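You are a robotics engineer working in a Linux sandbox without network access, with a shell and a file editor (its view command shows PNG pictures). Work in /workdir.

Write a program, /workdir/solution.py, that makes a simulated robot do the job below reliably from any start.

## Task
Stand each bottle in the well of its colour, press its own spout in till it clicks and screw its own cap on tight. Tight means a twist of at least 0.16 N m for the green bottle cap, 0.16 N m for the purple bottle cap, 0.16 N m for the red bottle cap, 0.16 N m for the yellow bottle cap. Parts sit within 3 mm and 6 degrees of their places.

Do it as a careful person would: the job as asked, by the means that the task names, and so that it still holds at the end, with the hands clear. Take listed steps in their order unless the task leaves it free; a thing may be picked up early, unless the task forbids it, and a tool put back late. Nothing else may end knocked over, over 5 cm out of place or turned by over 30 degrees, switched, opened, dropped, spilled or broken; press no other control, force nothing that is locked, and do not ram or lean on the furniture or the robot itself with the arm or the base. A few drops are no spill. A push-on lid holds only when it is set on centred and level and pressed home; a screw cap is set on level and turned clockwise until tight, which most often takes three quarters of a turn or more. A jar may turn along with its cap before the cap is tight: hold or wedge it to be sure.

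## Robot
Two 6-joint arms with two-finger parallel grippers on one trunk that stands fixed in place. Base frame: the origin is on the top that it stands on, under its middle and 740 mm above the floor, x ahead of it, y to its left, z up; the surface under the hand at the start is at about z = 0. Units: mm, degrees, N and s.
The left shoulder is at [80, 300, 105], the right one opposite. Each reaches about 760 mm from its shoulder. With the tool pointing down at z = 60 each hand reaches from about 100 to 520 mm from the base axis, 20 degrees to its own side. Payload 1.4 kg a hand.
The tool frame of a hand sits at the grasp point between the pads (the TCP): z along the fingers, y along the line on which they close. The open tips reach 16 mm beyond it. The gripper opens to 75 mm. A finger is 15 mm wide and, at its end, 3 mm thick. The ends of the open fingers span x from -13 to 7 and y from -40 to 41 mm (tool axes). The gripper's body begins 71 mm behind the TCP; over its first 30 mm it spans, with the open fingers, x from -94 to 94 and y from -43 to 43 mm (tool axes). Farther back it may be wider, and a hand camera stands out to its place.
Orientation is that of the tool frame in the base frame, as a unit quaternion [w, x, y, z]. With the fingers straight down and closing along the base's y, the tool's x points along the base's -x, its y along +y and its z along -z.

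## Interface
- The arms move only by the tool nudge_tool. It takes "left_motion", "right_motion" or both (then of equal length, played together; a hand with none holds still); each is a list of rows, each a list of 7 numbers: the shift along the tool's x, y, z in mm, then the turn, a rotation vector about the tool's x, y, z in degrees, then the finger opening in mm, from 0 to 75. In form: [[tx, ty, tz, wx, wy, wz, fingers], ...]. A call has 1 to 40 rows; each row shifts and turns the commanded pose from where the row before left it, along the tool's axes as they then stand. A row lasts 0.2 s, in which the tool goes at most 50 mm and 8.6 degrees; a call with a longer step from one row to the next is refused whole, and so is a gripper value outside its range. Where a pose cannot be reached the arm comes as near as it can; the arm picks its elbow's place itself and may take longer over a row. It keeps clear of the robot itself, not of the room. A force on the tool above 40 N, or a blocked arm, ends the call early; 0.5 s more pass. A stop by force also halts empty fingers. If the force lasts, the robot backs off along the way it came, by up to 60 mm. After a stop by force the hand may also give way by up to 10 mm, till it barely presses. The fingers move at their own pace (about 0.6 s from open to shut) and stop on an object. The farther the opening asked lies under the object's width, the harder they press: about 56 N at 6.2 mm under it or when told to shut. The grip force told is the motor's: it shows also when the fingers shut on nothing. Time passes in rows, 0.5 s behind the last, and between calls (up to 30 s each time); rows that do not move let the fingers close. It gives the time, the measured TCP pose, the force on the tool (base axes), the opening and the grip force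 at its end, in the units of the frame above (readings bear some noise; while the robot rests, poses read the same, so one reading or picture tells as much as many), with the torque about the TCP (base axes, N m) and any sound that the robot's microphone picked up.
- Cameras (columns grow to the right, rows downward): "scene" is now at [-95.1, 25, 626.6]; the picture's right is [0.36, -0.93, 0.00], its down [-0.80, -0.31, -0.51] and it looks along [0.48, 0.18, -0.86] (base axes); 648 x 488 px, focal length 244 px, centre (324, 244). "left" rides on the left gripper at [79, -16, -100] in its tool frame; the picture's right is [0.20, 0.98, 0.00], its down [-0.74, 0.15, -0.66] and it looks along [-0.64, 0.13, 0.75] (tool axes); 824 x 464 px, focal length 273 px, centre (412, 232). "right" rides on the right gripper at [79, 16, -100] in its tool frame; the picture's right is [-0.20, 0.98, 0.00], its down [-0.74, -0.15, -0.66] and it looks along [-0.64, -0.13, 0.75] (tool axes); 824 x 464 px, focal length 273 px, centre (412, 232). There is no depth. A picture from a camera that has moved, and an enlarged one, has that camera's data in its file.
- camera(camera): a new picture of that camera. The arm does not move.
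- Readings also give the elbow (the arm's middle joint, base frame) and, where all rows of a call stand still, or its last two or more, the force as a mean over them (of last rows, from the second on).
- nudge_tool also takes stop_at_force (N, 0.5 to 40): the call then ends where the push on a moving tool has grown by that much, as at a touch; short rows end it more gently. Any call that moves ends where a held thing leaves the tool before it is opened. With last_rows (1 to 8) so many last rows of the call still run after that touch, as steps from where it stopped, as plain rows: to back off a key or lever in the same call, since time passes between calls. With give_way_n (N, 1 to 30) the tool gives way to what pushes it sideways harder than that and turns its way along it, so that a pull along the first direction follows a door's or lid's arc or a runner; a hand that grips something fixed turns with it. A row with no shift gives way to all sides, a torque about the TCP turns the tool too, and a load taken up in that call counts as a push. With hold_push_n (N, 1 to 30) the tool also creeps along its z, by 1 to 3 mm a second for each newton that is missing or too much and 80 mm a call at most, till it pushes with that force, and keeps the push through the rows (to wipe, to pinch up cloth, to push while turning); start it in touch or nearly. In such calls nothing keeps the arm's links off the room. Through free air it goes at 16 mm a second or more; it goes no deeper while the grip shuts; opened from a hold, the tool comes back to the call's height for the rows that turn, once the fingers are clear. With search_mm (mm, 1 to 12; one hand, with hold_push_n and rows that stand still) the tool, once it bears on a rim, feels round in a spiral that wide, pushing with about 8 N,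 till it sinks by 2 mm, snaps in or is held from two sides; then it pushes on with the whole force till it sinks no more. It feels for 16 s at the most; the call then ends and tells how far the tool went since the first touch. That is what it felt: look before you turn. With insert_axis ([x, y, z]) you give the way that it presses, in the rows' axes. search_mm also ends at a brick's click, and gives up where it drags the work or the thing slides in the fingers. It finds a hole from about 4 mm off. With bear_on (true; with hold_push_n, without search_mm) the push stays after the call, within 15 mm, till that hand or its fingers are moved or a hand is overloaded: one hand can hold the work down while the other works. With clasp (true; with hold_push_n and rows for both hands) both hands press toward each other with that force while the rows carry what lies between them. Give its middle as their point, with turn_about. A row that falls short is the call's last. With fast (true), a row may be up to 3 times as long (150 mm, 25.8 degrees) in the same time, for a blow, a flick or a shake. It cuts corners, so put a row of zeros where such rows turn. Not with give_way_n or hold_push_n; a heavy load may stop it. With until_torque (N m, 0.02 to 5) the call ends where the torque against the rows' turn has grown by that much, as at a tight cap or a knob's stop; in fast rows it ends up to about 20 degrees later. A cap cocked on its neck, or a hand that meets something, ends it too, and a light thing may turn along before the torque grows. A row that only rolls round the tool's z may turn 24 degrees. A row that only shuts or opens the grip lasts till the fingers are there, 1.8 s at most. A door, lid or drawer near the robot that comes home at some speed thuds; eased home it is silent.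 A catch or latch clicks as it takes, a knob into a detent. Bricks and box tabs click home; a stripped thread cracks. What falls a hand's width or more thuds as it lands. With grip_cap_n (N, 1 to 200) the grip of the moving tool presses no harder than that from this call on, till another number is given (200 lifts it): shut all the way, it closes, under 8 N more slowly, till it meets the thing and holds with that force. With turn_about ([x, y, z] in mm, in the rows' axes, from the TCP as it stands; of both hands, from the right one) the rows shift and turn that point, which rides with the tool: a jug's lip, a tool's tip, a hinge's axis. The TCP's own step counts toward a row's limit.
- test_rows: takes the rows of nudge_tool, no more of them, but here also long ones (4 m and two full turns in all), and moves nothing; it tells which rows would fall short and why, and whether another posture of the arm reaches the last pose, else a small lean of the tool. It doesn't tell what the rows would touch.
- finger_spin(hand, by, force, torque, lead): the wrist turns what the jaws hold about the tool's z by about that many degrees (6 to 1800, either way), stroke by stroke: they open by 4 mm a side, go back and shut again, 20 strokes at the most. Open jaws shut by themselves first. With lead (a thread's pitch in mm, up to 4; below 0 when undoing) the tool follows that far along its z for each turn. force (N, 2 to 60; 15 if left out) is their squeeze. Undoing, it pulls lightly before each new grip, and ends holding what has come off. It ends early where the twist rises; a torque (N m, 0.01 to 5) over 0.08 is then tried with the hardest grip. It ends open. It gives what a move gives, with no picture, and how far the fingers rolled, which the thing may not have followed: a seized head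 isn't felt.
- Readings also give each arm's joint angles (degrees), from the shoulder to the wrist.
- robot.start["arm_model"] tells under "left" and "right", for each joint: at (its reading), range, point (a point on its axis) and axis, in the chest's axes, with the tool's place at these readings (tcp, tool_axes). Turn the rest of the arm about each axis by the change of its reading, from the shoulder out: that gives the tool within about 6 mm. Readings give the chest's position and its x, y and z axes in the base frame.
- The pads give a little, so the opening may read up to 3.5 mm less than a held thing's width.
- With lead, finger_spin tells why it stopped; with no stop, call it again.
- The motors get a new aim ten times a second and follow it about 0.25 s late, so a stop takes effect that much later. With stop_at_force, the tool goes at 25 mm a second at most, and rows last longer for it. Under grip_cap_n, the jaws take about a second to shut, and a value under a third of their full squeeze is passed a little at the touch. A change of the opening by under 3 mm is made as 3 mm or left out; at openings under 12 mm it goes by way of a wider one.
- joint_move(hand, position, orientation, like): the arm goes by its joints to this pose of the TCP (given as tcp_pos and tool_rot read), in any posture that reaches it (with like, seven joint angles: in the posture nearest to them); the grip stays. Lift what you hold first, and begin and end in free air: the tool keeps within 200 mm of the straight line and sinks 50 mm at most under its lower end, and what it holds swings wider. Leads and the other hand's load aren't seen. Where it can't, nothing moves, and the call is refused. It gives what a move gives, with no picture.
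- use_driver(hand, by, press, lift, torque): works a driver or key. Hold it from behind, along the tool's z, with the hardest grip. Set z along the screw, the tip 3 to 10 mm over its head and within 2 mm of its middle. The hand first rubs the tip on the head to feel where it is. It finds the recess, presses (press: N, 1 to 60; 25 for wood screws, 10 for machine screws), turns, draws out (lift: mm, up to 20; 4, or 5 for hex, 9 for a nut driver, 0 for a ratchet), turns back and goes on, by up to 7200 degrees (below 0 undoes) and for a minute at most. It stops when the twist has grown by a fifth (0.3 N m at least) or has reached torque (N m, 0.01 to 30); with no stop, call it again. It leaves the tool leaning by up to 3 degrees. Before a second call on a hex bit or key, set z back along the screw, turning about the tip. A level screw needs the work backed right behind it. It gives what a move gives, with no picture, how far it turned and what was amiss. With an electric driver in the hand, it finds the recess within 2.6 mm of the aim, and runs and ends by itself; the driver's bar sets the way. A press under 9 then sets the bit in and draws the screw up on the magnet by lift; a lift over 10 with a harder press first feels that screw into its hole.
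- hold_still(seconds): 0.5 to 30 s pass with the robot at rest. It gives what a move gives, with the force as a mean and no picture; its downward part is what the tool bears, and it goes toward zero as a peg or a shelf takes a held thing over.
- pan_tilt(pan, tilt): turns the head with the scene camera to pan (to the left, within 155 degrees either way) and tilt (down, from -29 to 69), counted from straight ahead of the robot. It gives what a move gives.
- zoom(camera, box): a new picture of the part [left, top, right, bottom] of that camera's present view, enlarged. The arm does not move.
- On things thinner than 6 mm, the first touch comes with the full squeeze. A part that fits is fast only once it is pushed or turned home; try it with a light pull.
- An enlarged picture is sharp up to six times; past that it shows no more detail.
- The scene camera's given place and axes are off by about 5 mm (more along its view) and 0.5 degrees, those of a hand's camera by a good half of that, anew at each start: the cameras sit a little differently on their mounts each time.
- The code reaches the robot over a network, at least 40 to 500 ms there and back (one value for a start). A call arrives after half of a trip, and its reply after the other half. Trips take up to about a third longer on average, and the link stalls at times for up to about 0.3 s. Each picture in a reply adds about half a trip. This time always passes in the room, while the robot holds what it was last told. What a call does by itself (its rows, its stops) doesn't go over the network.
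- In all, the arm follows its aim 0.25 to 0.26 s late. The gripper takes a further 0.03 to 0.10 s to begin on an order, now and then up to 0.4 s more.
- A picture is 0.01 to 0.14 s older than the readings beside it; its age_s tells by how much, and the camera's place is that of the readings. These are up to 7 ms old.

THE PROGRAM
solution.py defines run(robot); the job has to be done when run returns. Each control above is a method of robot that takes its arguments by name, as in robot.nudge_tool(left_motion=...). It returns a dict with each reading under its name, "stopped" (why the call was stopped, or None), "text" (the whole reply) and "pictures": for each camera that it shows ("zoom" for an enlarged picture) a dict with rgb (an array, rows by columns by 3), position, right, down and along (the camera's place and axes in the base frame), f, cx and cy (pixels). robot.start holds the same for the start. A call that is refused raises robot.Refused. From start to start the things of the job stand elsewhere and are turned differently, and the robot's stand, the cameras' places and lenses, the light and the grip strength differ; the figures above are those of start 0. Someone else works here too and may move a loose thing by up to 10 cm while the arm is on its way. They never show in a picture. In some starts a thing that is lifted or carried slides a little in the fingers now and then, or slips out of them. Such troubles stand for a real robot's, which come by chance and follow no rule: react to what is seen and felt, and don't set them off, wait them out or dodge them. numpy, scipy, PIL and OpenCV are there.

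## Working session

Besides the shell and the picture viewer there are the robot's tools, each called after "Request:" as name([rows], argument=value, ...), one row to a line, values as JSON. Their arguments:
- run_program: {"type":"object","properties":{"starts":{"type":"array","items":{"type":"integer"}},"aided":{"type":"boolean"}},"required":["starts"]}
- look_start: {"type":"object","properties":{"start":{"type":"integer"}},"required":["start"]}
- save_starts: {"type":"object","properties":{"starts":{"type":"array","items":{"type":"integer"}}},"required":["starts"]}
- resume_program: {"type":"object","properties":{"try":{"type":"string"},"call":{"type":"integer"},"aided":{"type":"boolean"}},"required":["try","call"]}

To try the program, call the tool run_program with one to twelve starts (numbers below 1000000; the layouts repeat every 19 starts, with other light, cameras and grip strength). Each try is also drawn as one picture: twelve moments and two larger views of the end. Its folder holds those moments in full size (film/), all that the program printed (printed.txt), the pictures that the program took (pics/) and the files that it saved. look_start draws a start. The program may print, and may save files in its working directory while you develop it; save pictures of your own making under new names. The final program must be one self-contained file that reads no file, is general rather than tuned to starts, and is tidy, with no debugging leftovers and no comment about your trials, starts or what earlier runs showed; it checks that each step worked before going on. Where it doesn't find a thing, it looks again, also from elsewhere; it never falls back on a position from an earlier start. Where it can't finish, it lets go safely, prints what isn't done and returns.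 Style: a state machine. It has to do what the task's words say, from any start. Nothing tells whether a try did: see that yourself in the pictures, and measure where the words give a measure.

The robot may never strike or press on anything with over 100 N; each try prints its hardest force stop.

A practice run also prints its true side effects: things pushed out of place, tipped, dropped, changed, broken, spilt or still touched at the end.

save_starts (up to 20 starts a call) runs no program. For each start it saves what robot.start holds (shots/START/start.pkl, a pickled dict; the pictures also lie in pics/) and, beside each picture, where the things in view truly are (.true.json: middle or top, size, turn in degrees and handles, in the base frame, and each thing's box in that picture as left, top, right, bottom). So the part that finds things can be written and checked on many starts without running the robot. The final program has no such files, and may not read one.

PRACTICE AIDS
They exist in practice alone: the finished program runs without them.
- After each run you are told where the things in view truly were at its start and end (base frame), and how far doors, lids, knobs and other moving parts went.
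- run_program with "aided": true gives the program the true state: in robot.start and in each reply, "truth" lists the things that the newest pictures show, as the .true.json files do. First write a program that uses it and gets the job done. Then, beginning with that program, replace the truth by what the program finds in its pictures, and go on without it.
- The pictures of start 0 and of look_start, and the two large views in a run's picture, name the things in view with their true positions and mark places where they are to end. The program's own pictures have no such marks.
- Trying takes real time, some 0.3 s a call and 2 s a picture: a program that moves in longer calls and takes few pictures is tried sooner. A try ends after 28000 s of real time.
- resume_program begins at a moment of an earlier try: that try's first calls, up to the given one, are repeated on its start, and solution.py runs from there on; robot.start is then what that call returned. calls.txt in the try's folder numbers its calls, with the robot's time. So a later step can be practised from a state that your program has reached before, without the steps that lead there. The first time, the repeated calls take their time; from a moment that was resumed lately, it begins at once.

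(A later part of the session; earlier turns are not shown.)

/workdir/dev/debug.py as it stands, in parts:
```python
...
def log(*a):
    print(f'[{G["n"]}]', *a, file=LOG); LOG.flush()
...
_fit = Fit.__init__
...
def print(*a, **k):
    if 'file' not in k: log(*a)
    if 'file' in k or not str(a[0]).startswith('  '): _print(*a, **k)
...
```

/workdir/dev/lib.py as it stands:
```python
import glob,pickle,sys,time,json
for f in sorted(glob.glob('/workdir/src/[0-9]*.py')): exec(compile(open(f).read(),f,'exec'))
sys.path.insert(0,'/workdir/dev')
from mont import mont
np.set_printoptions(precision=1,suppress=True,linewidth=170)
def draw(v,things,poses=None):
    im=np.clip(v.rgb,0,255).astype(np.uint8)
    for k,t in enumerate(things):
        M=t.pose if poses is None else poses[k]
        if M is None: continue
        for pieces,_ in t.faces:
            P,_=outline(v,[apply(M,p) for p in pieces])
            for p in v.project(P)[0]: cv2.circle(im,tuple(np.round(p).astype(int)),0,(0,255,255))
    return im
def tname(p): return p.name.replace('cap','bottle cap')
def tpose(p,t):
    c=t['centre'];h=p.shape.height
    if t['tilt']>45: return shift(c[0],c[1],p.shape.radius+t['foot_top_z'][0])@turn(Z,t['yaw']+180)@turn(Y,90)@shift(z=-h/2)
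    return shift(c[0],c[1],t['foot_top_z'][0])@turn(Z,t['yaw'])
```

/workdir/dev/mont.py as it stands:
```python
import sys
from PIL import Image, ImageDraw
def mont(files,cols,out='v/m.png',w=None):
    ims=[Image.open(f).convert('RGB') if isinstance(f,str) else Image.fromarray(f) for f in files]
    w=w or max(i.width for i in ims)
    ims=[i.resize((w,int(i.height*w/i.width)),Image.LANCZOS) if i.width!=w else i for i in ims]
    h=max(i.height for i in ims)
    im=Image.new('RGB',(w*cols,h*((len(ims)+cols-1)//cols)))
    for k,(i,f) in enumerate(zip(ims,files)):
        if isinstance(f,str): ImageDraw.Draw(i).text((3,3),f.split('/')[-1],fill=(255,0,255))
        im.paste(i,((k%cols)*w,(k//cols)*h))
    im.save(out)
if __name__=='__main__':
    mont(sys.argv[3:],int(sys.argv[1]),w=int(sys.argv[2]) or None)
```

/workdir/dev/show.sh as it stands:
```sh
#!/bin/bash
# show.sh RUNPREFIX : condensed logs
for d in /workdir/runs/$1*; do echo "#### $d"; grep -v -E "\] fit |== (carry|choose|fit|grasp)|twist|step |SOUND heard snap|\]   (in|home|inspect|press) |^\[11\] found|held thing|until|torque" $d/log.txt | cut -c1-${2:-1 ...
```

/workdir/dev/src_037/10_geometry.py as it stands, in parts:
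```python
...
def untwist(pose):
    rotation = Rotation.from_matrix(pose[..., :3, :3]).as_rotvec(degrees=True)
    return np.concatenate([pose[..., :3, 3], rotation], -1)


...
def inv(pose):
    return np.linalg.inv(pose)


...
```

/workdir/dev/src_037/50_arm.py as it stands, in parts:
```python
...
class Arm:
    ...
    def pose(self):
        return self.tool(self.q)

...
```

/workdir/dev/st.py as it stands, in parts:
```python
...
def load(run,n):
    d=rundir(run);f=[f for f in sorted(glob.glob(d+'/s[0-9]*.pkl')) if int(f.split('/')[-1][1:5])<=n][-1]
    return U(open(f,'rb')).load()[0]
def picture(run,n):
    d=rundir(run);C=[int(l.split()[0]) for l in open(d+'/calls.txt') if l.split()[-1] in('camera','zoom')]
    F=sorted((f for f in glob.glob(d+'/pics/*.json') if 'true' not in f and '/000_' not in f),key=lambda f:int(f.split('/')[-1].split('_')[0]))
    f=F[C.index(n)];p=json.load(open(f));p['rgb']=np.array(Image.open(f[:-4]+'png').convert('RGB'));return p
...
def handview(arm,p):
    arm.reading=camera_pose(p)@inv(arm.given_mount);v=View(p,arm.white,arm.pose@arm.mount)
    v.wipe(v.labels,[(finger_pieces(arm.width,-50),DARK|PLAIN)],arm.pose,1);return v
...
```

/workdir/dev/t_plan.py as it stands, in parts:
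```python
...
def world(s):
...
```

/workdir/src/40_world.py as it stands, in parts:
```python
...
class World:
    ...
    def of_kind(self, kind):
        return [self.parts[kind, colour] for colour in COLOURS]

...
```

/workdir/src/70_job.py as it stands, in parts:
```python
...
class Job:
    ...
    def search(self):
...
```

Request:
run_program(starts=[140,141,142,143,144,145,146,147,148,149,150,151])

```text
start 140: the program ran to its end; ended at 2102 s after 998 calls; force stops 0; side effects: none; picture: runs/045_start140/film.png
truly, at the start (base frame, mm): green bottle middle [587.0, 325.0, 44.0], turned 69.0 degrees; purple bottle middle [360.0, 241.0, 44.0], turned -123.0 degrees; red bottle middle [641.0, 183.0, 44.0], turned 118.0 degrees; yellow bottle middle [777.0, 362.0, 44.0], turned 159.0 degrees; green spout middle [286.0, 146.0, 11.0], turned 137.0 degrees; green bottle cap middle [337.0, -7.0, 16.0], turned -116.0 degrees; purple spout middle [268.0, 16.0, 11.0], turned -76.0 degrees; purple bottle cap middle [412.0, 32.0, 16.0], turned 137.0 degrees; red spout middle [318.0, -97.0, 11.0], turned 178.0 degrees; red bottle cap middle [296.0, 315.0, 16.0], turned -169.0 degrees; yellow spout middle [446.0, 348.0, 11.0], turned -18.0 degrees; yellow bottle cap middle [138.0, 108.0, 16.0], turned -62.0 degrees; spout board middle [175.0, 23.0, 8.0], turned -135.0 degrees; bottle leaflet middle [702.0, -13.0, 133.0], turned -140.0 degrees
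truly, at the end (base frame, mm): green bottle middle [528.0, 262.0, 52.0], turned 42.0 degrees; purple bottle middle [477.0, 211.0, 52.0], turned -138.0 degrees; red bottle middle [426.0, 160.0, 52.0], turned 42.0 degrees; yellow bottle middle [375.0, 109.0, 52.0], turned 133.0 degrees; green bottle cap middle [528.0, 262.0, 101.0], turned 161.0 degrees; purple bottle cap middle [477.0, 211.0, 101.0], turned -113.0 degrees; red bottle cap middle [426.0, 160.0, 101.0], turned 163.0 degrees; yellow bottle cap middle [375.0, 109.0, 101.0], turned -121.0 degrees
fit: the yellow bottle does not go in
All bottles stand in their wells, with spouts in and caps tight.
calls 998 done gb pb rb yb gc pc rc yc gs ps rs ys

start 141: the program ran to its end; ended at 2028 s after 989 calls; force stops 0; side effects: none; picture: runs/045_start141/film.png
truly, at the start (base frame, mm): green bottle middle [275.0, 70.0, 44.0], turned 50.0 degrees; purple bottle middle [210.0, -119.0, 44.0], turned 84.0 degrees; red bottle middle [229.0, 35.0, 44.0], turned -50.0 degrees; yellow bottle middle [134.0, 187.0, 44.0], turned 89.0 degrees; green spout middle [569.0, -79.0, 11.0], turned -116.0 degrees; green bottle cap middle [312.0, -345.0, 16.0], turned 36.0 degrees; purple spout middle [597.0, -147.0, 11.0], turned 26.0 degrees; purple bottle cap middle [380.0, -447.0, 16.0], turned 19.0 degrees; red spout middle [656.0, -533.0, 11.0], turned -163.0 degrees; red bottle cap middle [755.0, -323.0, 16.0], turned -155.0 degrees; yellow spout middle [447.0, 26.0, 11.0], turned -84.0 degrees; yellow bottle cap middle [544.0, -283.0, 16.0], turned -18.0 degrees; spout board middle [543.0, -390.0, 8.0], turned -45.0 degrees; bottle leaflet middle [617.0, 132.0, 133.0], turned -45.0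 degrees
truly, at the end (base frame, mm): green bottle middle [304.0, -38.0, 52.0], turned 42.0 degrees; purple bottle middle [355.0, -89.0, 52.0], turned 132.0 degrees; red bottle middle [406.0, -140.0, 52.0], turned -47.0 degrees; yellow bottle middle [457.0, -191.0, 52.0], turned 43.0 degrees; green bottle cap middle [304.0, -38.0, 101.0], turned 162.0 degrees; purple bottle cap middle [355.0, -89.0, 101.0], turned -93.0 degrees; red spout middle [406.0, -140.0, 102.0], turned 119.0 degrees; red bottle cap middle [406.0, -140.0, 101.0], turned 164.0 degrees; yellow bottle cap middle [457.0, -191.0, 101.0], turned -102.0 degrees; spout board middle [543.0, -390.0, 8.0], turned -45.0 degrees
All bottles stand in their wells, with spouts in and caps tight.
calls 989 done gb pb rb yb gc pc rc yc gs ps rs ys

start 142: the program ran to its end; ended at 1963 s after 1063 calls; force stops 0; side effects: none; picture: runs/045_start142/film.png
truly, at the start (base frame, mm): green bottle middle [562.0, 421.0, 44.0], turned 115.0 degrees; purple bottle middle [764.0, 355.0, 44.0], turned -175.0 degrees; red bottle middle [678.0, 427.0, 44.0], turned 42.0 degrees; yellow bottle middle [630.0, 496.0, 44.0], turned 109.0 degrees; green spout middle [436.0, -165.0, 11.0], turned 36.0 degrees; green bottle cap middle [267.0, -57.0, 16.0], turned 112.0 degrees; purple spout middle [146.0, 125.0, 11.0], turned -179.0 degrees; purple bottle cap middle [479.0, 333.0, 16.0], turned -163.0 degrees; red spout middle [329.0, 222.0, 11.0], turned 156.0 degrees; red bottle cap middle [240.0, -112.0, 16.0], turned -44.0 degrees; yellow spout middle [476.0, 117.0, 11.0], turned -32.0 degrees; yellow bottle cap middle [403.0, -25.0, 16.0], turned -63.0 degrees; spout board middle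 [175.0, 23.0, 8.0], turned -135.0 degrees; bottle leaflet middle [725.0, 18.0, 133.0], turned -127.0 degrees
truly, at the end (base frame, mm): green bottle middle [528.0, 262.0, 52.0], turned 43.0 degrees; purple bottle middle [477.0, 211.0, 52.0], turned 132.0 degrees; red bottle middle [426.0, 160.0, 52.0], turned -47.0 degrees; yellow bottle middle [375.0, 109.0, 52.0], turned 42.0 degrees; green bottle cap middle [528.0, 262.0, 101.0], turned 162.0 degrees; purple bottle cap middle [477.0, 211.0, 101.0], turned 147.0 degrees; red bottle cap middle [426.0, 160.0, 101.0], turned -136.0 degrees; yellow bottle cap middle [375.0, 109.0, 101.0], turned -135.0 degrees
fit: the purple bottle does not go in
All bottles stand in their wells, with spouts in and caps tight.
calls 1063 done gb pb rb yb gc pc rc yc gs ps rs ys

start 143: the program ran to its end; ended at 1863 s after 891 calls; force stops 0; side effects: none; picture: runs/045_start143/film.png
truly, at the start (base frame, mm): green bottle middle [620.0, 364.0, 44.0], turned 163.0 degrees; purple bottle middle [639.0, 194.0, 44.0], turned 137.0 degrees; red bottle middle [529.0, 61.0, 44.0], turned 83.0 degrees; yellow bottle middle [398.0, 288.0, 44.0], turned -106.0 degrees; green spout middle [157.0, -150.0, 11.0], turned 45.0 degrees; green bottle cap middle [398.0, -4.0, 16.0], turned 41.0 degrees; purple spout middle [148.0, 128.0, 11.0], turned 17.0 degrees; purple bottle cap middle [39.0, -138.0, 16.0], turned 52.0 degrees; red spout middle [317.0, 228.0, 11.0], turned 10.0 degrees; red bottle cap middle [240.0, -152.0, 16.0], turned 107.0 degrees; yellow spout middle [490.0, 130.0, 11.0], turned -26.0 degrees; yellow bottle cap middle [395.0, -169.0, 16.0], turned 97.0 degrees; bottle leaflet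 middle [688.0, -28.0, 133.0], turned -134.0 degrees; spout board middle [140.0, -13.0, 8.0], turned -135.0 degrees
truly, at the end (base frame, mm): green bottle middle [492.0, 226.0, 52.0], turned 132.0 degrees; purple bottle middle [441.0, 175.0, 52.0], turned 132.0 degrees; red bottle middle [390.0, 124.0, 52.0], turned 42.0 degrees; yellow bottle middle [339.0, 74.0, 52.0], turned -138.0 degrees; green bottle cap middle [492.0, 226.0, 101.0], turned 163.0 degrees; purple bottle cap middle [441.0, 175.0, 101.0], turned 137.0 degrees; red bottle cap middle [390.0, 124.0, 101.0], turned -125.0 degrees; yellow bottle cap middle [339.0, 74.0, 101.0], turned -124.0 degrees
All bottles stand in their wells, with spouts in and caps tight.
calls 891 done gb pb rb yb gc pc rc yc gs ps rs ys

start 144: the program ran to its end; ended at 1893 s after 897 calls; force stops 0; side effects: none; picture: runs/045_start144/film.png
truly, at the start (base frame, mm): green bottle middle [710.0, 383.0, 44.0], turned -13.0 degrees; purple bottle middle [787.0, 237.0, 44.0], turned 112.0 degrees; red bottle middle [439.0, 294.0, 44.0], turned 54.0 degrees; yellow bottle middle [567.0, 173.0, 44.0], turned -116.0 degrees; green spout middle [83.0, -103.0, 11.0], turned 153.0 degrees; green bottle cap middle [344.0, 279.0, 16.0], turned 159.0 degrees; purple spout middle [304.0, -54.0, 11.0], turned 166.0 degrees; purple bottle cap middle [523.0, 117.0, 16.0], turned -137.0 degrees; red spout middle [396.0, 27.0, 11.0], turned 171.0 degrees; red bottle cap middle [201.0, -141.0, 16.0], turned -146.0 degrees; yellow spout middle [300.0, 186.0, 11.0], turned 77.0 degrees; yellow bottle cap middle [429.0, -25.0, 16.0], turned 26.0 degrees; bottle leaflet middle [594.0, -56.0, 133.0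], turned -133.0 degrees; spout board middle [175.0, 23.0, 8.0], turned -135.0 degrees
truly, at the end (base frame, mm): green bottle middle [527.0, 262.0, 52.0], turned -47.0 degrees; purple bottle middle [477.0, 211.0, 52.0], turned 43.0 degrees; red bottle middle [426.0, 160.0, 52.0], turned 42.0 degrees; yellow bottle middle [375.0, 109.0, 52.0], turned -138.0 degrees; green bottle cap middle [527.0, 262.0, 101.0], turned 163.0 degrees; purple bottle cap middle [477.0, 211.0, 101.0], turned 136.0 degrees; red bottle cap middle [426.0, 160.0, 101.0], turned -120.0 degrees; yellow bottle cap middle [375.0, 109.0, 101.0], turned 147.0 degrees
All bottles stand in their wells, with spouts in and caps tight.
calls 897 done gb pb rb yb gc pc rc yc gs ps rs ys

start 145: the program ran to its end; ended at 1729 s after 813 calls; force stops 0; side effects: none; picture: runs/045_start145/film.png
truly, at the start (base frame, mm): green bottle middle [615.0, 175.0, 44.0], turned 4.0 degrees; purple bottle middle [641.0, 244.0, 44.0], turned 10.0 degrees; red bottle middle [310.0, 143.0, 44.0], turned -157.0 degrees; yellow bottle middle [529.0, 427.0, 44.0], turned 108.0 degrees; green spout middle [225.0, -144.0, 11.0], turned -55.0 degrees; green bottle cap middle [446.0, -21.0, 16.0], turned -145.0 degrees; purple spout middle [253.0, -225.0, 11.0], turned -128.0 degrees; purple bottle cap middle [93.0, 133.0, 16.0], turned -135.0 degrees; red spout middle [230.0, -46.0, 11.0], turned -176.0 degrees; red bottle cap middle [315.0, -66.0, 16.0], turned 76.0 degrees; yellow spout middle [178.0, 110.0, 11.0], turned 95.0 degrees; yellow bottle cap middle [408.0, -80.0, 16.0], turned 128.0 degrees; spout board middle [105.0, -48.0, 8.0], turned -135.0 degrees; bottle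 leaflet middle [601.0, -123.0, 133.0], turned -129.0 degrees
truly, at the end (base frame, mm): green bottle middle [457.0, 191.0, 52.0], turned -48.0 degrees; purple bottle middle [406.0, 140.0, 52.0], turned -48.0 degrees; red bottle middle [355.0, 89.0, 52.0], turned -137.0 degrees; yellow bottle middle [304.0, 38.0, 52.0], turned 43.0 degrees; green bottle cap middle [457.0, 191.0, 101.0], turned 156.0 degrees; purple bottle cap middle [406.0, 140.0, 101.0], turned 131.0 degrees; red bottle cap middle [355.0, 89.0, 101.0], turned -63.0 degrees; yellow bottle cap middle [304.0, 38.0, 101.0], turned -124.0 degrees
All bottles stand in their wells, with spouts in and caps tight.
calls 813 done gb pb rb yb gc pc rc yc gs ps rs ys

start 146: the program ran to its end; ended at 2076 s after 935 calls; force stops 0; side effects: none; picture: runs/045_start146/film.png
truly, at the start (base frame, mm): green bottle middle [567.0, 125.0, 44.0], turned 50.0 degrees; purple bottle middle [619.0, 86.0, 44.0], turned -44.0 degrees; red bottle middle [355.0, 255.0, 44.0], turned 75.0 degrees; yellow bottle middle [457.0, 355.0, 44.0], turned 121.0 degrees; green spout middle [370.0, 25.0, 11.0], turned 179.0 degrees; green bottle cap middle [267.0, 266.0, 16.0], turned -85.0 degrees; purple spout middle [290.0, -73.0, 11.0], turned -154.0 degrees; purple bottle cap middle [348.0, -130.0, 16.0], turned -57.0 degrees; red spout middle [90.0, -141.0, 11.0], turned 107.0 degrees; red bottle cap middle [359.0, -232.0, 16.0], turned -41.0 degrees; yellow spout middle [229.0, 317.0, 11.0], turned 45.0 degrees; yellow bottle cap middle [527.0, 59.0, 16.0], turned 25.0 degrees; spout board middle [175.0, 23.0, 8.0], turned -135.0 degrees
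truly, at the end (base frame, mm): green bottle middle [527.0, 262.0, 52.0], turned 42.0 degrees; purple bottle middle [477.0, 211.0, 52.0], turned -47.0 degrees; red bottle middle [426.0, 160.0, 52.0], turned 42.0 degrees; yellow bottle middle [375.0, 109.0, 52.0], turned 42.0 degrees; green bottle cap middle [527.0, 262.0, 101.0], turned 178.0 degrees; purple bottle cap middle [477.0, 211.0, 101.0], turned -154.0 degrees; red bottle cap middle [426.0, 160.0, 101.0], turned -137.0 degrees; yellow bottle cap middle [375.0, 109.0, 101.0], turned 161.0 degrees
All bottles stand in their wells, with spouts in and caps tight.
calls 935 done gb pb rb yb gc pc rc yc gs ps rs ys

start 147: the program ran to its end; ended at 1929 s after 1030 calls; force stops 0; side effects: none; picture: runs/045_start147/film.png
truly, at the start (base frame, mm): green bottle middle [28.0, 108.0, 44.0], turned -8.0 degrees; purple bottle middle [300.0, -156.0, 44.0], turned 180.0 degrees; red bottle middle [183.0, -34.0, 44.0], turned -176.0 degrees; yellow bottle middle [347.0, 31.0, 44.0], turned 109.0 degrees; green spout middle [545.0, -86.0, 11.0], turned -33.0 degrees; green bottle cap middle [766.0, -284.0, 16.0], turned -115.0 degrees; purple spout middle [474.0, -527.0, 11.0], turned -83.0 degrees; purple bottle cap middle [167.0, -132.0, 16.0], turned -45.0 degrees; red spout middle [468.0, -426.0, 11.0], turned 47.0 degrees; red bottle cap middle [707.0, -139.0, 16.0], turned -86.0 degrees; yellow spout middle [558.0, -277.0, 11.0], turned -144.0 degrees; yellow bottle cap middle [672.0, -365.0, 16.0], turned 128.0 degrees; spout board middle [543.0, -390.0, 8.0], turned -45.0 degrees; bottle leaflet middle [604.0, 138.0, 133.0], turned -43.0 degrees
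truly, at the end (base frame, mm): green bottle middle [304.0, -38.0, 52.0], turned -137.0 degrees; purple bottle middle [355.0, -89.0, 52.0], turned -138.0 degrees; red bottle middle [406.0, -140.0, 52.0], turned 132.0 degrees; yellow bottle middle [457.0, -191.0, 52.0], turned 133.0 degrees; green bottle cap middle [304.0, -38.0, 101.0], turned 163.0 degrees; purple bottle cap middle [355.0, -89.0, 101.0], turned -107.0 degrees; red bottle cap middle [406.0, -140.0, 101.0], turned -105.0 degrees; yellow spout middle [457.0, -191.0, 102.0], turned -153.0 degrees; yellow bottle cap middle [457.0, -191.0, 101.0], turned 136.0 degrees; spout board middle [543.0, -390.0, 8.0], turned -45.0 degrees
fit: the right hand is not where it should be
All bottles stand in their wells, with spouts in and caps tight.
calls 1030 done gb pb rb yb gc pc rc yc gs ps rs ys

start 148: the program ran to its end; ended at 1926 s after 1050 calls; force stops 0; side effects: none; picture: runs/045_start148/film.png
truly, at the start (base frame, mm): green bottle middle [610.0, 255.0, 44.0], turned -156.0 degrees; purple bottle middle [475.0, 280.0, 44.0], turned 72.0 degrees; red bottle middle [526.0, 134.0, 44.0], turned 27.0 degrees; yellow bottle middle [725.0, 111.0, 44.0], turned 156.0 degrees; green spout middle [218.0, -48.0, 11.0], turned -88.0 degrees; green bottle cap middle [-5.0, -182.0, 16.0], turned 26.0 degrees; purple spout middle [218.0, -203.0, 11.0], turned -162.0 degrees; purple bottle cap middle [234.0, -117.0, 16.0], turned -110.0 degrees; red spout middle [307.0, 199.0, 11.0], turned 147.0 degrees; red bottle cap middle [409.0, -57.0, 16.0], turned 49.0 degrees; yellow spout middle [393.0, 191.0, 11.0], turned 69.0 degrees; yellow bottle cap middle [458.0, 8.0, 16.0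], turned -17.0 degrees; bottle leaflet middle [600.0, -149.0, 133.0], turned -137.0 degrees; spout board middle [105.0, -48.0, 8.0], turned -135.0 degrees
truly, at the end (base frame, mm): green bottle middle [457.0, 191.0, 52.0], turned 133.0 degrees; purple bottle middle [406.0, 140.0, 52.0], turned 42.0 degrees; red bottle middle [355.0, 89.0, 52.0], turned 43.0 degrees; yellow bottle middle [304.0, 38.0, 52.0], turned 134.0 degrees; green bottle cap middle [457.0, 191.0, 101.0], turned 132.0 degrees; purple bottle cap middle [406.0, 140.0, 101.0], turned -74.0 degrees; red bottle cap middle [355.0, 89.0, 101.0], turned 160.0 degrees; yellow bottle cap middle [304.0, 38.0, 101.0], turned -163.0 degrees
fit: the green bottle does not go in
All bottles stand in their wells, with spouts in and caps tight.
calls 1050 done gb pb rb yb gc pc rc yc gs ps rs ys

start 149: the program ran to its end; ended at 1951 s after 1050 calls; force stops 0; side effects: none; picture: runs/045_start149/film.png
truly, at the start (base frame, mm): green bottle middle [179.0, 579.0, 44.0], turned -129.0 degrees; purple bottle middle [386.0, 621.0, 44.0], turned -41.0 degrees; red bottle middle [353.0, 286.0, 44.0], turned -140.0 degrees; yellow bottle middle [366.0, 554.0, 44.0], turned 98.0 degrees; green spout middle [285.0, 249.0, 24.0], turned 9.0 degrees; green bottle cap middle [393.0, 381.0, 16.0], turned 56.0 degrees; purple spout middle [338.0, 3.0, 11.0], turned 39.0 degrees; purple bottle cap middle [303.0, 95.0, 16.0], turned 101.0 degrees; red bottle cap middle [462.0, -87.0, 16.0], turned -138.0 degrees; yellow spout middle [359.0, 218.0, 11.0], turned 150.0 degrees; yellow bottle cap middle [66.0, 121.0, 16.0], turned -3.0 degrees; bottle leaflet middle [570.0, 274.0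, 133.0], turned -85.0 degrees; spout board middle [208.0, 40.0, 8.0], turned -90.0 degrees
truly, at the end (base frame, mm): green bottle middle [288.0, 458.0, 52.0], turned 177.0 degrees; purple bottle middle [288.0, 386.0, 52.0], turned -92.0 degrees; red bottle middle [288.0, 314.0, 52.0], turned 177.0 degrees; yellow bottle middle [288.0, 242.0, 52.0], turned -92.0 degrees; green bottle cap middle [288.0, 458.0, 101.0], turned 147.0 degrees; purple bottle cap middle [288.0, 386.0, 101.0], turned 147.0 degrees; red bottle cap middle [288.0, 314.0, 101.0], turned -120.0 degrees; yellow bottle cap middle [288.0, 242.0, 101.0], turned -2.0 degrees
grasp: the fingers closed to 0.0 mm on the yellow bottle
grasp: the fingers closed to 0.3 mm on the yellow bottle
grasp: the fingers closed to 0.0 mm on the yellow bottle
grasp: the fingers closed to 0.0 mm on the yellow bottle
approach: the yellow bottle keeps moving
All bottles stand in their wells, with spouts in and caps tight.
calls 1050 done gb pb rb yb gc pc rc yc gs ps rs ys

start 150: the program ran to its end; ended at 1687 s after 820 calls; force stops 0; side effects: none; picture: runs/045_start150/film.png
truly, at the start (base frame, mm): green bottle middle [605.0, 400.0, 44.0], turned -162.0 degrees; purple bottle middle [330.0, 209.0, 44.0], turned 27.0 degrees; red bottle middle [433.0, 344.0, 44.0], turned -28.0 degrees; yellow bottle middle [313.0, 279.0, 44.0], turned 64.0 degrees; green spout middle [404.0, -107.0, 11.0], turned -69.0 degrees; green bottle cap middle [367.0, -156.0, 16.0], turned -123.0 degrees; purple spout middle [328.0, -106.0, 11.0], turned -29.0 degrees; purple bottle cap middle [260.0, -77.0, 16.0], turned 73.0 degrees; red spout middle [183.0, -148.0, 11.0], turned -94.0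 degrees; red bottle cap middle [242.0, 228.0, 16.0], turned 69.0 degrees; yellow spout middle [545.0, 31.0, 11.0], turned -73.0 degrees; yellow bottle cap middle [438.0, 5.0, 16.0], turned 120.0 degrees; bottle leaflet middle [676.0, -45.0, 133.0], turned -139.0 degrees; spout board middle [140.0, -13.0, 8.0], turned -135.0 degrees
truly, at the end (base frame, mm): green bottle middle [492.0, 226.0, 52.0], turned 132.0 degrees; purple bottle middle [441.0, 175.0, 52.0], turned 42.0 degrees; red bottle middle [390.0, 124.0, 52.0], turned -47.0 degrees; yellow bottle middle [339.0, 74.0, 52.0], turned 42.0 degrees; green bottle cap middle [492.0, 226.0, 101.0], turned 149.0 degrees; purple bottle cap middle [441.0, 175.0, 101.0], turned 152.0 degrees; red bottle cap middle [390.0, 124.0, 101.0], turned 148.0 degrees; yellow bottle cap middle [339.0, 74.0, 101.0], turned 115.0 degrees
All bottles stand in their wells, with spouts in and caps tight.
calls 820 done gb pb rb yb gc pc rc yc gs ps rs ys

start 151: the program ran to its end; ended at 1780 s after 896 calls; force stops 0; side effects: none; picture: runs/045_start151/film.png
truly, at the start (base frame, mm): green bottle middle [521.0, 347.0, 44.0], turned -99.0 degrees; purple bottle middle [678.0, 196.0, 44.0], turned -168.0 degrees; red bottle middle [445.0, 267.0, 44.0], turned -168.0 degrees; yellow bottle middle [349.0, 330.0, 44.0], turned 122.0 degrees; green spout middle [273.0, 295.0, 11.0], turned -175.0 degrees; green bottle cap middle [138.0, -121.0, 16.0], turned -83.0 degrees; purple spout middle [285.0, -3.0, 11.0], turned -38.0 degrees; purple bottle cap middle [346.0, -74.0, 16.0], turned -67.0 degrees; red spout middle [252.0, 181.0, 11.0], turned -13.0 degrees; red bottle cap middle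 [488.0, 102.0, 16.0], turned 161.0 degrees; yellow spout middle [170.0, 143.0, 11.0], turned -1.0 degrees; yellow bottle cap middle [471.0, 19.0, 16.0], turned 95.0 degrees; spout board middle [175.0, 23.0, 8.0], turned -135.0 degrees; bottle leaflet middle [703.0, -14.0, 133.0], turned -127.0 degrees
truly, at the end (base frame, mm): green bottle middle [528.0, 262.0, 52.0], turned -138.0 degrees; purple bottle middle [477.0, 211.0, 52.0], turned 133.0 degrees; red bottle middle [426.0, 160.0, 52.0], turned 132.0 degrees; yellow bottle middle [375.0, 109.0, 52.0], turned 42.0 degrees; green bottle cap middle [528.0, 262.0, 101.0], turned 105.0 degrees; purple bottle cap middle [477.0, 211.0, 101.0], turned -152.0 degrees; red bottle cap middle [426.0, 160.0, 101.0], turned 179.0 degrees; yellow bottle cap middle [375.0, 109.0, 101.0], turned 164.0 degrees
All bottles stand in their wells, with spouts in and caps tight.
calls 896 done gb pb rb yb gc pc rc yc gs ps rs ys
```

```bash
cd /workdir; for s in 140 142 148; do echo "## $s"; grep -B75 "does not go in" runs/045_start$s/log.txt | grep -v "\]   in \|wiggled" | tail -24 | cut -c1-175; done; echo; grep -A60 "approach yellow bottle" runs/045_start140/log.txt | grep "  in\|wiggled" | head -14
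```

```text
## 140
[194] fit [ 0.  0.  0. -0.  0. -0.] [0. 0. 0.] yellow bottle:0.77[-1.   0.2 -0.3]
[194] fit [ 0.  0.  0. -0.  0. -0.] [0. 0. 0.] yellow bottle:0.58[-3.6  0.2 -1.4]
[194] fit [-0. -0. -0.  0. -0.  0.] [0. 0. 0.] yellow bottle:0.78[5.4 0.3 2.2]
[194] == carry t=0 cpu=27
[195] == fit t=378 cpu=27
[200] fit [ 0.2  0.2  0.1 -0.  -0.1  0.1] [0.4 0.2 0.3] rack:0.56 purple bottle:0.32 red bottle:0.50
[201] fit [-0.  0.  0. -0. -0. -0.] [0. 0. 0.] yellow bottle:0.78[ 0.2 -0.1 -0.3]
[201] fit [-0.  0.  0. -0. -0. -0.] [0. 0. 0.] yellow bottle:0.76[ 0.2 -0.1 -0.3]
[201] fit [ 0.  0.  0. -0.  0. -0.] [0. 0. 0.] yellow bottle:0.60[-3.  -0.1 -1.5]
[201] fit [-0.  0. -0. -0. -0. -0.] [0. 0. 0.] yellow bottle:0.55[ 3.3 -0.1  0.7]
[204] fit [ 0.2  0.2  0.  -0.  -0.1  0.1] [0.4 0.2 0.3] rack:0.52 red bottle:0.57
[225] fit [ 0.3  0.2  0.1 -0.  -0.1  0. ] [0.4 0.2 0.3] rack:0.55 purple bottle:0.28 red bottle:0.39
[226] fit [-0.  0.  0. -0. -0. -0.] [0. 0. 0.] yellow bottle:0.78[ 2.8  0.3 -6.9]
[226] fit [-0.  0.  0. -0. -0. -0.] [0. 0. 0.] yellow bottle:0.76[ 2.9 -0.2 -8.8]
[226] fit [-0.  0.  0. -0. -0. -0.] [0. 0. 0.] yellow bottle:0.68[ 9.  -0.2 -7.9]
[226] fit [-0.  0.  0. -0. -0. -0.] [0. 0. 0.] yellow bottle:0.75[ 9.5 -0.2 -6.5]
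[230] fit [-0.1 -0.2 -0.2 -0.  -0.1 -0. ] [0.3 0.2 0.2] rack:0.53 green bottle:0.32 purple bottle:0.33 red bottle:0.51
[250] fit [ 0.2  0.1 -0.1 -0.  -0.1  0. ] [0.4 0.3 0.3] rack:0.55 red bottle:0.38
[251] fit [-0.  0.  0. -0. -0. -0.] [0. 0. 0.] yellow bottle:0.75[ 2.5 -0.4 -7.8]
[251] fit [-0.  0.  0. -0. -0. -0.] [0. 0. 0.] yellow bottle:0.73[  2.8  -0.9 -10. ]
[251] fit [-0.  0.  0. -0. -0. -0.] [0. 0. 0.] yellow bottle:0.66[ 8.7 -1.  -9.4]
[251] fit [-0.  0.  0. -0. -0. -0.] [0. 0. 0.] yellow bottle:0.74[ 9.4 -0.8 -8. ]
[253] fit [-0.3 -0.   0.  -0.  -0.1 -0. ] [0.3 0.2 0.2] rack:0.54 green bottle:0.33 purple bottle:0.32 red bottle:0.52
[272] fit: the yellow bottle does not go in
## 142
[181] fit [-0. -0.  0.  0.  0.  0.] [0. 0. 0.] purple bottle:0.59[ 0.9 -0.5 -9.9]
[181] fit [-0.  0.  0. -0. -0.  0.] [0. 0. 0.] purple bottle:0.53[ 4.8 -0.6 -8.4]
[181] fit [-0. -0.  0.  0. -0.  0.] [0. 0. 0.] purple bottle:0.58[ 7.3 -0.4 -7.1]
[181] == carry t=0 cpu=31
[182] == fit t=308 cpu=31
[187] fit [-0.2 -1.5 -0.1 -0.1 -0.  -0.2] [0.3 0.4 0.3] rack:0.56 green bottle:0.43 red bottle:0.68 yellow bottle:0.24
[188] fit [-0.  0.  0. -0.  0. -0.] [0. 0. 0.] purple bottle:0.62[ 0.  -0.1 -0.8]
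[188] fit [-0.  0.  0. -0.  0. -0.] [0. 0. 0.] purple bottle:0.61[-0.5  0.4  0.6]
[188] fit [-0.  0. -0. -0. -0. -0.] [0. 0. 0.] purple bottle:0.45[3.1 0.4 2. ]
[188] fit [-0.  0. -0. -0. -0. -0.] [0. 0. 0.] purple bottle:0.61[6.1 0.3 3.1]
[192] fit [-0.2 -0.2  0.3 -0.   0.1 -0.1] [0.3 0.3 0.3] rack:0.64 green bottle:0.46 red bottle:0.95 yellow bottle:0.30
[215] fit [-0.2 -0.5 -0.1 -0.   0.  -0.1] [0.3 0.4 0.3] rack:0.57 green bottle:0.43 red bottle:0.89 yellow bottle:0.23
[216] fit [-0. -0.  0.  0. -0.  0.] [0. 0. 0.] purple bottle:0.61[ 0.6  1.2 -1.4]
[216] fit [-0. -0.  0.  0. -0.  0.] [0. 0. 0.] purple bottle:0.63[ 1.1  0.6 -2.8]
[216] fit [ 0. -0.  0.  0.  0.  0.] [0. 0. 0.] purple bottle:0.38[-0.5  0.3 -4.8]
[216] fit [-0. -0. -0.  0. -0.  0.] [0. 0. 0.] purple bottle:0.63[ 7.7  0.5 -0.4]
[220] fit [ 0.  -0.   0.2  0.   0.  -0.1] [0.3 0.3 0.3] rack:0.64 green bottle:0.43 red bottle:0.90 yellow bottle:0.31
[236] fit [-0.2 -0.2 -0.  -0.   0.   0. ] [0.4 0.4 0.3] rack:0.56 green bottle:0.43 red bottle:0.69
[237] fit [-0. -0.  0.  0. -0. -0.] [0. 0. 0.] purple bottle:0.56[ 1.4  1.2 -3.9]
[237] fit [-0. -0.  0.  0. -0. -0.] [0. 0. 0.] purple bottle:0.60[ 2.1  0.2 -6.3]
[237] fit [-0. -0.  0.  0. -0.  0.] [0. 0. 0.] purple bottle:0.47[ 5.6  1.  -4.1]
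[237] fit [-0. -0.  0.  0. -0.  0.] [0. 0. 0.] purple bottle:0.60[ 8.7  0.2 -3.9]
[241] fit [-0.1  0.8  0.3  0.   0.1 -0.1] [0.3 0.3 0.3] rack:0.63 green bottle:0.46 red bottle:0.92
[260] fit: the purple bottle does not go in
## 148
[106] fit [-0. -0.  0.  0. -0.  0.] [0. 0. 0.] green bottle:0.50[-4.2  0.2  2.8]
[106] fit [-0.  0. -0. -0. -0.  0.] [0. 0. 0.] green bottle:0.77[-2.8  0.1 15.1]
[106] fit [-0. -0.  0.  0. -0.  0.] [0. 0. 0.] green bottle:0.38[-0.9  0.  -0.9]
[106] == carry t=0 cpu=40
[107] == fit t=204 cpu=40
[112] fit [ 0.8  1.9  0.7  0.1 -0.1 -0. ] [0.3 0.2 0.2] rack:0.77 purple bottle:0.51 red cap:0.80 yellow cap:0.79
[113] fit [-0. -0. -0.  0. -0.  0.] [0. 0. 0.] green bottle:0.51[ 0.4 -0.   0.2]
[113] fit [-0. -0. -0.  0. -0.  0.] [0. 0. 0.] green bottle:0.52[ 0.8 -0.1  1.3]
[113] fit [-0. -0. -0.  0. -0.  0.] [0. 0. 0.] green bottle:0.58[ 0.5 -0.1  1.1]
[113] fit [-0. -0. -0.  0. -0.  0.] [0. 0. 0.] green bottle:0.47[ 1.  -0.2  1.2]
[118] fit [ 0.4  1.3  1.3  0.  -0.1 -0. ] [0.3 0.2 0.2] rack:0.78 purple bottle:0.47 red cap:0.80 yellow cap:0.76
[144] fit [-0.4 -0.8  0.7 -0.3 -0.  -0.1] [0.3 0.2 0.3] rack:0.82 purple bottle:0.48 red cap:0.78 yellow cap:0.78
[145] fit [ 0. -0. -0.  0.  0.  0.] [0. 0. 0.] green bottle:0.51[-0.6  0.3  0.4]
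[145] fit [-0.  0. -0. -0. -0. -0.] [0. 0. 0.] green bottle:0.53[0.1 0.2 2.8]
[145] fit [-0.  0. -0.  0. -0. -0.] [0. 0. 0.] green bottle:0.59[-0.6  0.4  1.4]
[145] fit [-0.  0. -0. -0. -0. -0.] [0. 0. 0.] green bottle:0.48[-0.5  0.2  1.2]
[150] fit [-0.6 -1.8  0.5 -0.4 -0.  -0.2] [0.3 0.2 0.3] rack:0.81 purple bottle:0.50 red cap:0.80 yellow cap:0.76
[176] fit [-0.8 -1.5  0.2 -0.3  0.  -0.2] [0.3 0.2 0.2] rack:0.81 purple bottle:0.46 red cap:0.80 yellow cap:0.78
[177] fit [ 0.  0. -0. -0.  0.  0.] [0. 0. 0.] green bottle:0.50[-0.1 -0.2  0.2]
[177] fit [-0.  0. -0. -0. -0. -0.] [0. 0. 0.] green bottle:0.52[ 0.1 -0.2  0.8]
[177] fit [-0.  0. -0. -0. -0. -0.] [0. 0. 0.] green bottle:0.59[0.1 0.  2.3]
[177] fit [-0.  0. -0. -0. -0. -0.] [0. 0. 0.] green bottle:0.47[-0.1 -0.1  1.8]
[182] fit [-0.6 -0.8  0.6 -0.2  0.  -0.1] [0.3 0.2 0.2] rack:0.81 purple bottle:0.51 red cap:0.80 yellow cap:0.77
[203] fit: the green bottle does not go in

[207]   in 0 15.798167889448024 [ 0.9 -0.1 22.4] [-2.8, 1.7, 2.9]
[208]   wiggled [ 1.7  0.3 22.7] [-0.4, -0.2, -0.7]
[214]   in -2.5 14.207707524786173 [ 0.1 -2.5 23.5] [0.2, 0.2, 0.5]
[215]   wiggled [-1.7 -1.  23.8] [0.2, 0.1, -0.2]
[221]   in 2.5 15.911502284561053 [ 4.8 -1.6 23.9] [-2.0, 0.1, 2.5]
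[222]   wiggled [ 4.9 -0.  22.1] [-0.4, 1.0, 0.4]
[233]   in 0 15.136948152569929 [ 1.9 -1.7 23. ] [0.6, -0.2, 1.4]
[234]   wiggled [ 1.3  0.6 22.9] [-0.9, -0.1, 0.6]
[239]   in -4.5 15.942254636044837 [-2.  -1.2 23.7] [0.1, -0.4, 1.3]
[240]   wiggled [-3.5  0.2 23.4] [-0.4, 0.8, 0.4]
[246]   in 4.5 15.627442404328221 [ 5.3 -1.1 23. ] [-1.4, 1.2, 2.7]
[247]   wiggled [ 5.2 -0.3 22.1] [-0.6, 0.6, 1.1]
[259]   in -1.5 16.466489516324344 [ 0.3 -1.4 23.3] [0.2, 0.1, 1.2]
[260]   wiggled [-1.2 -0.7 23.9] [-0.8, -0.6, 0.0]
```

```bash
cd /workdir; python - <<'E'
exec(open('dev/st.py').read())
ims=[]
for run,n,m in (('045_start140',195,204),('045_start142',182,192),('045_start148',107,118)):
    job=load(run,n);mv=job.move;part=mv.part;arm=mv.arm
    print(run,'hold',mv.hold.width,'nominal',untwist(mv.hold.held),'dev',untwist(inv(mv.hold.held)@part.held), 'q',arm.q)
    v=handview(arm,picture(run,m));job2=load(run,m+100) 
    part.pose=arm.pose@part.held
    im=draw(v,[part,job.world.rack]+[b for b in job.world.of_kind('bottle') if b.placed])
    Image.fromarray(im).save(f'v/t{len(ims)}.png');ims.append(1)
    im=np.array(Image.open(f'runs/{run}/d{m-(3 if m==204 else 4 if m==192 else 5):04d}_fit.jpg'))
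    p=picture(run,m-(3 if m==204 else 4 if m==192 else 5));v=handview(arm,p);im=draw(v,[part],[arm.pose@part.held])
    Image.fromarray(im).save(f'v/t{len(ims)}.png');ims.append(1)
E
python dev/mont.py 2 800 v/t[0-5].png
```

```text
045_start140 hold 21.5 nominal [  77.1    0.    36.7   28.7 -107.1  -20.1] dev [-0.7 -0.2  1.8  0.2  0.3  0. ] q [-40.8 -18.7  57.2 -14.6  23.6  -9.2]
045_start142 hold 21.5 nominal [  77.1    0.    36.7   14.4 -109.3  -10.1] dev [-9.6 -3.1  3.2 -0.9 -0.2 -1.7] q [ -5.2  -1.9  44.9 -18.7 -21.4   8.2]
045_start148 hold 36 nominal [  26.5    0.    49.4   -0.  -150.    -0. ] dev [  5.    0.2   0.8   0.1 -15.7   0.2] q [-15.9  28.8 -18.7  64.6  -5.8  27.9]
```

View /workdir/v/m.png

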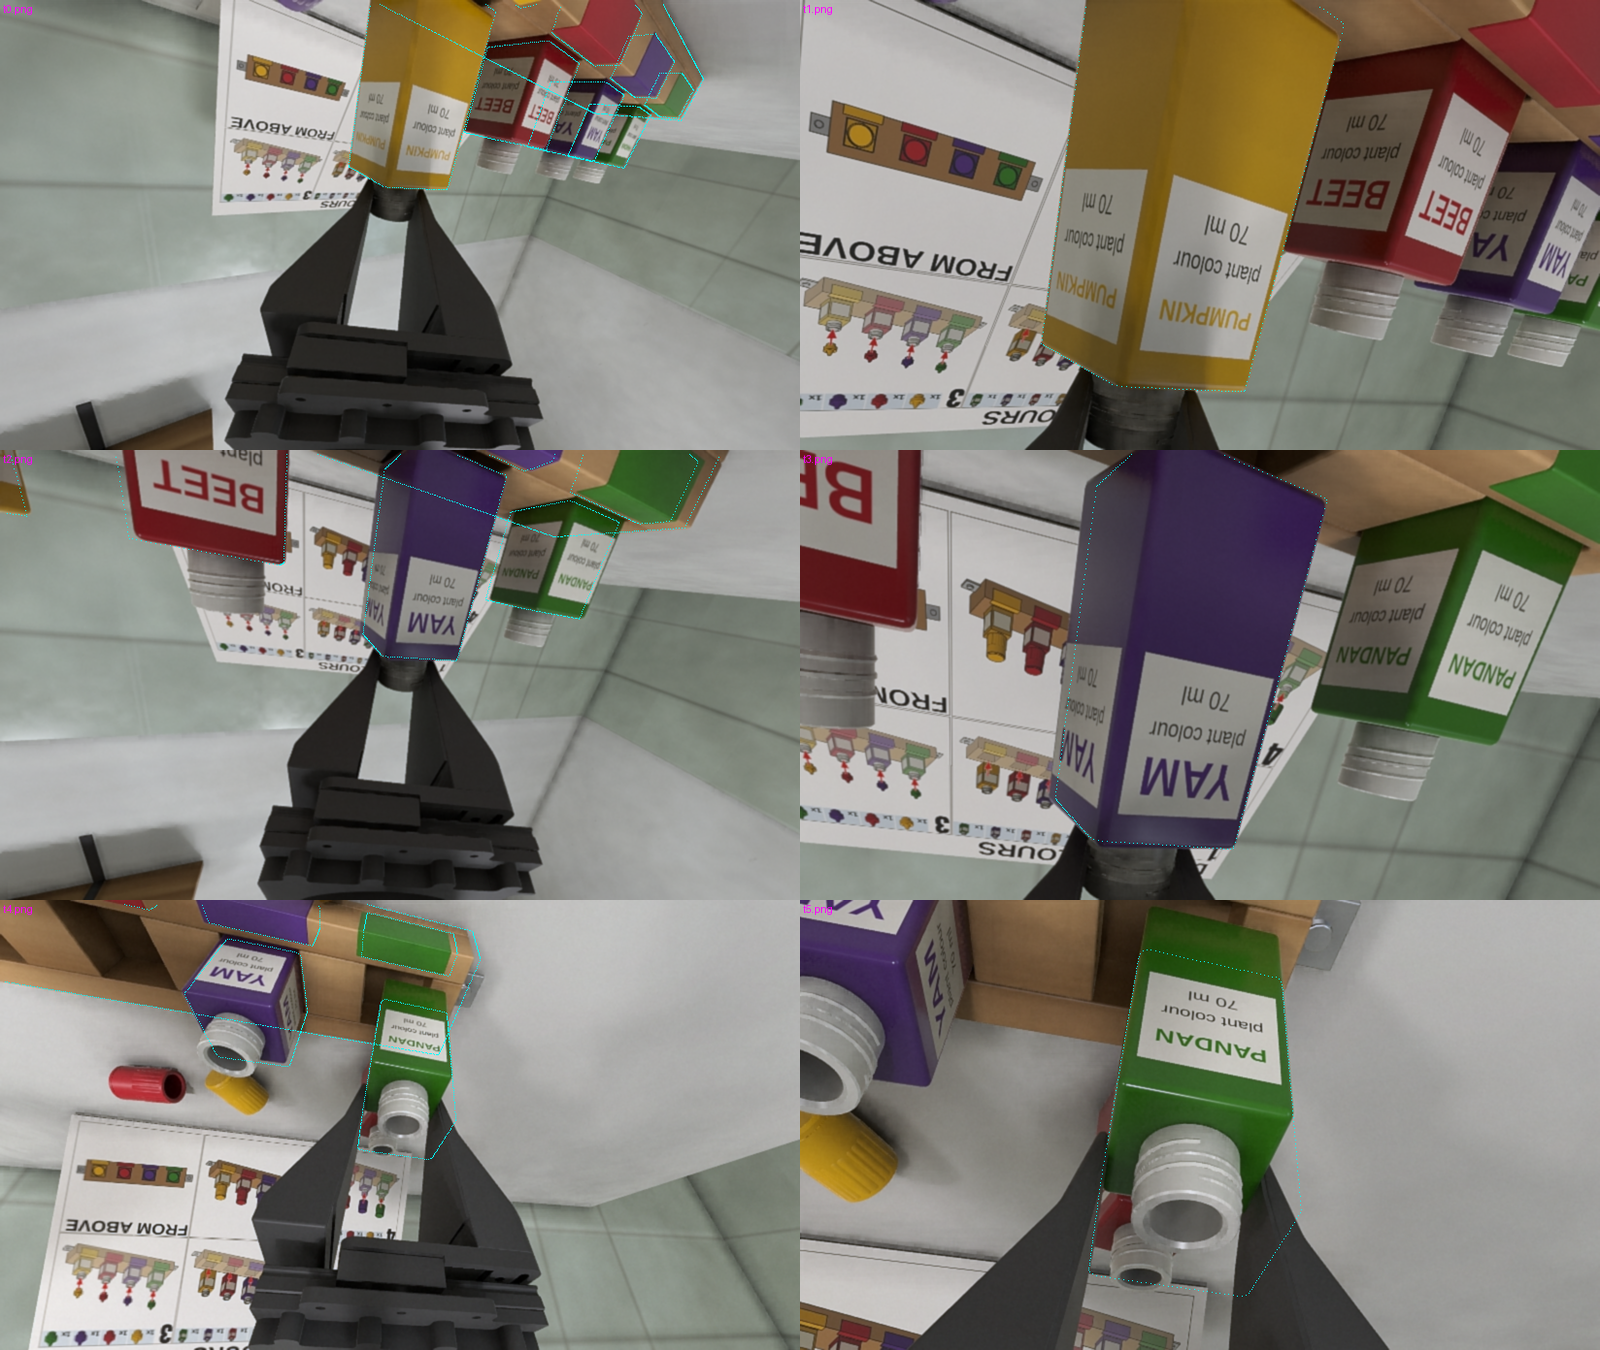

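```bash
cd /workdir; python - <<'E'
import glob,re
R={}
for d in sorted(glob.glob('runs/03[0-8]*')+glob.glob('runs/04[0-5]*')):
    cur=None
    try: L=open(d+'/log.txt').readlines()
    except: continue
    for l in L:
        m=re.search(r'== grasp (\w+) (\w+) \w+ (stage)? cost \S+ w(\S+)',l)
        if m: cur=None if m[3] else dict(k=(m[2],m[4]),w=0,bad=0,run=d[5:]);
        if m and cur: R.setdefault(cur['k'],[]).append(cur)
        if cur and 'wiggled' in l: cur['w']+=1
        if cur and 'does not go' in l: cur['bad']=1
for k,v in R.items():
    print(k,len(v),'bad',[c['run'] for c in v if c['bad']],'wiggles>3',sum(c['w']>3 for c in v),'any',sum(c['w']>0 for c in v))
E
awk -F'[][]' '$2>=106 && $2<=106' runs/045_start148/log.txt | cut -c1-150; grep -B12 -A3 "not where it" runs/045_start147/log.txt | cut -c1-170; sh dev/show.sh 045_start149 150 | grep -A28 -m1 "approach yellow bottle"
```

```text
('bottle', '36') 249 bad ['045_start148'] wiggles>3 3 any 30
('spout', '20.4') 230 bad [] wiggles>3 2 any 113
('cap', '32') 208 bad [] wiggles>3 1 any 84
('bottle', '23') 3 bad [] wiggles>3 0 any 3
('bottle', '21.5') 14 bad ['037_start125', '045_start140', '045_start142'] wiggles>3 3 any 10
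[106] fit [-0.  0. -0. -0. -0. -0.] [0. 0. 0.] green bottle:0.31[0.2 0.2 0.2]
[106] fit [-0. -0.  0.  0. -0.  0.] [0. 0. 0.] green bottle:0.50[-4.2  0.2  2.8]
[106] fit [-0.  0. -0. -0. -0.  0.] [0. 0. 0.] green bottle:0.77[-2.8  0.1 15.1]
[106] fit [-0. -0.  0.  0. -0.  0.] [0. 0. 0.] green bottle:0.38[-0.9  0.  -0.9]
[106] == carry t=0 cpu=40
[197] fit [-0. -0.  0.  0. -0.  0.] [0. 0. 0.] green bottle:0.06[ 2.   0.3 -1. ]
[197] fit [-0. -0.  0.  0. -0.  0.] [0. 0. 0.] green bottle:0.07[ 6.   1.3 -3.4]
[197] fit [ 0. -0. -0.  0. -0.  0.] [0. 0. 0.] green bottle:0.07[0.1 0.9 0.2]
[197] fit [ 0. -0. -0.  0.  0. -0.] [0. 0. 0.] green bottle:0.23[-7.9  3.9  4.7]
[197] fit [-0. -0. -0.  0. -0.  0.] [0. 0. 0.] green bottle:0.26[-0.   4.3  8.4]
[197] fit [ 0. -0. -0.  0. -0. -0.] [0. 0. 0.] green bottle:0.25[-1.9  3.   8.7]
[197] fit [ 0.  0.  0. -0.  0. -0.] [0. 0. 0.] green bottle:0.04[-3.8 -0.4 -0.5]
[197] fit [-0.  0. -0. -0. -0. -0.] [0. 0. 0.] green bottle:0.04[-1.2  0.8  6.2]
[197] fit [-0.  0.  0. -0.  0. -0.] [0. 0. 0.] green bottle:0.02[ 0.2 -0.1 -0.3]
[197] fit [-0.  0.  0. -0. -0. -0.] [0. 0. 0.] green bottle:0.01[ 2.6 -0.2  0.4]
[197] fit [-0.  0.  0. -0. -0. -0.] [0. 0. 0.] green bottle:0.01[0.3 0.1 1.2]
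[197] fit [ 0.  0.  0. -0.  0.  0.] [0. 0. 0.] green bottle:0.01[-1.5 -0.   0. ]
[197] fit: the right hand is not where it should be
[197] == recover t=0 cpu=36
[198] == carry t=345 cpu=36
[199] == lay_down t=350 cpu=38
[187] == approach yellow bottle right stage cost 40.9 w36 o60.0 pitch 45 t=0 cpu=45
[193] changed yellow bottle [ 70.2 151.   18. ] [ 68.3 138.7  18. ] dot 1.0 ev 0.00
[201] grasp: the fingers closed to 0.0 mm on the yellow bottle
[201] == recover t=341 cpu=46
[207] == approach yellow bottle left stage cost 36.8 w36 o60.0 pitch 90 t=0 cpu=48
[210] changed yellow bottle [ 68.3 138.7  18. ] [149.3  91.   18. ] dot 0.6 ev 0.00
[215] == search t=0 cpu=49
[219] found yellow bottle [349.5 471.5  18. ] tilt 90 ev 0.00
[221] == approach yellow bottle left stage cost 16.9 w21.5 o45.5 pitch 84 t=0 cpu=52
[239] grasp: the fingers closed to 0.3 mm on the yellow bottle
[239] == recover t=417 cpu=53
[242] changed yellow bottle [351.6 472.4  18. ] [345.7 487.6  18. ] dot 1.0 ev 0.00
[244] == approach yellow bottle left stage cost 16.0 w21.5 o45.5 pitch 87 t=0 cpu=56
[258] grasp: the fingers closed to 0.0 mm on the yellow bottle
[258] == recover t=451 cpu=57
[263] == approach yellow bottle left stage cost 16.7 w21.5 o45.5 pitch 82 t=0 cpu=61
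[284] grasp: the fingers closed to 0.0 mm on the yellow bottle
[284] == recover t=492 cpu=62
[289] == approach yellow bottle left stage cost 21.3 w21.5 o37.5 pitch 77 t=0 cpu=65
[300] approach: the yellow bottle keeps moving
[300] == recover t=0 cpu=74
[305] == approach yellow bottle left stage cost 22.3 w21.5 o37.5 pitch 82 t=0 cpu=77
[327] == lay_down t=582 cpu=84
[338] == approach yellow bottle right  cost 8.5 w21.5 o35.5 pitch 50 t=0 cpu=85
[375]   wiggled [-1.1 -0.4  9.7] [-1.1, -0.7, -1.8]
[384] == approach green spout left  cost 5.4 w20.4 o34.4 pitch 50 t=0 cpu=88
[416]   wiggled [-0.1 -1.8  2.6] [0.7, 0.7, 0.0]
[421] == press t=0 cpu=90
[440] == approach purple spout left  cost 6.6 w20.4 o34.4 pitch 70 t=0 cpu=92
```

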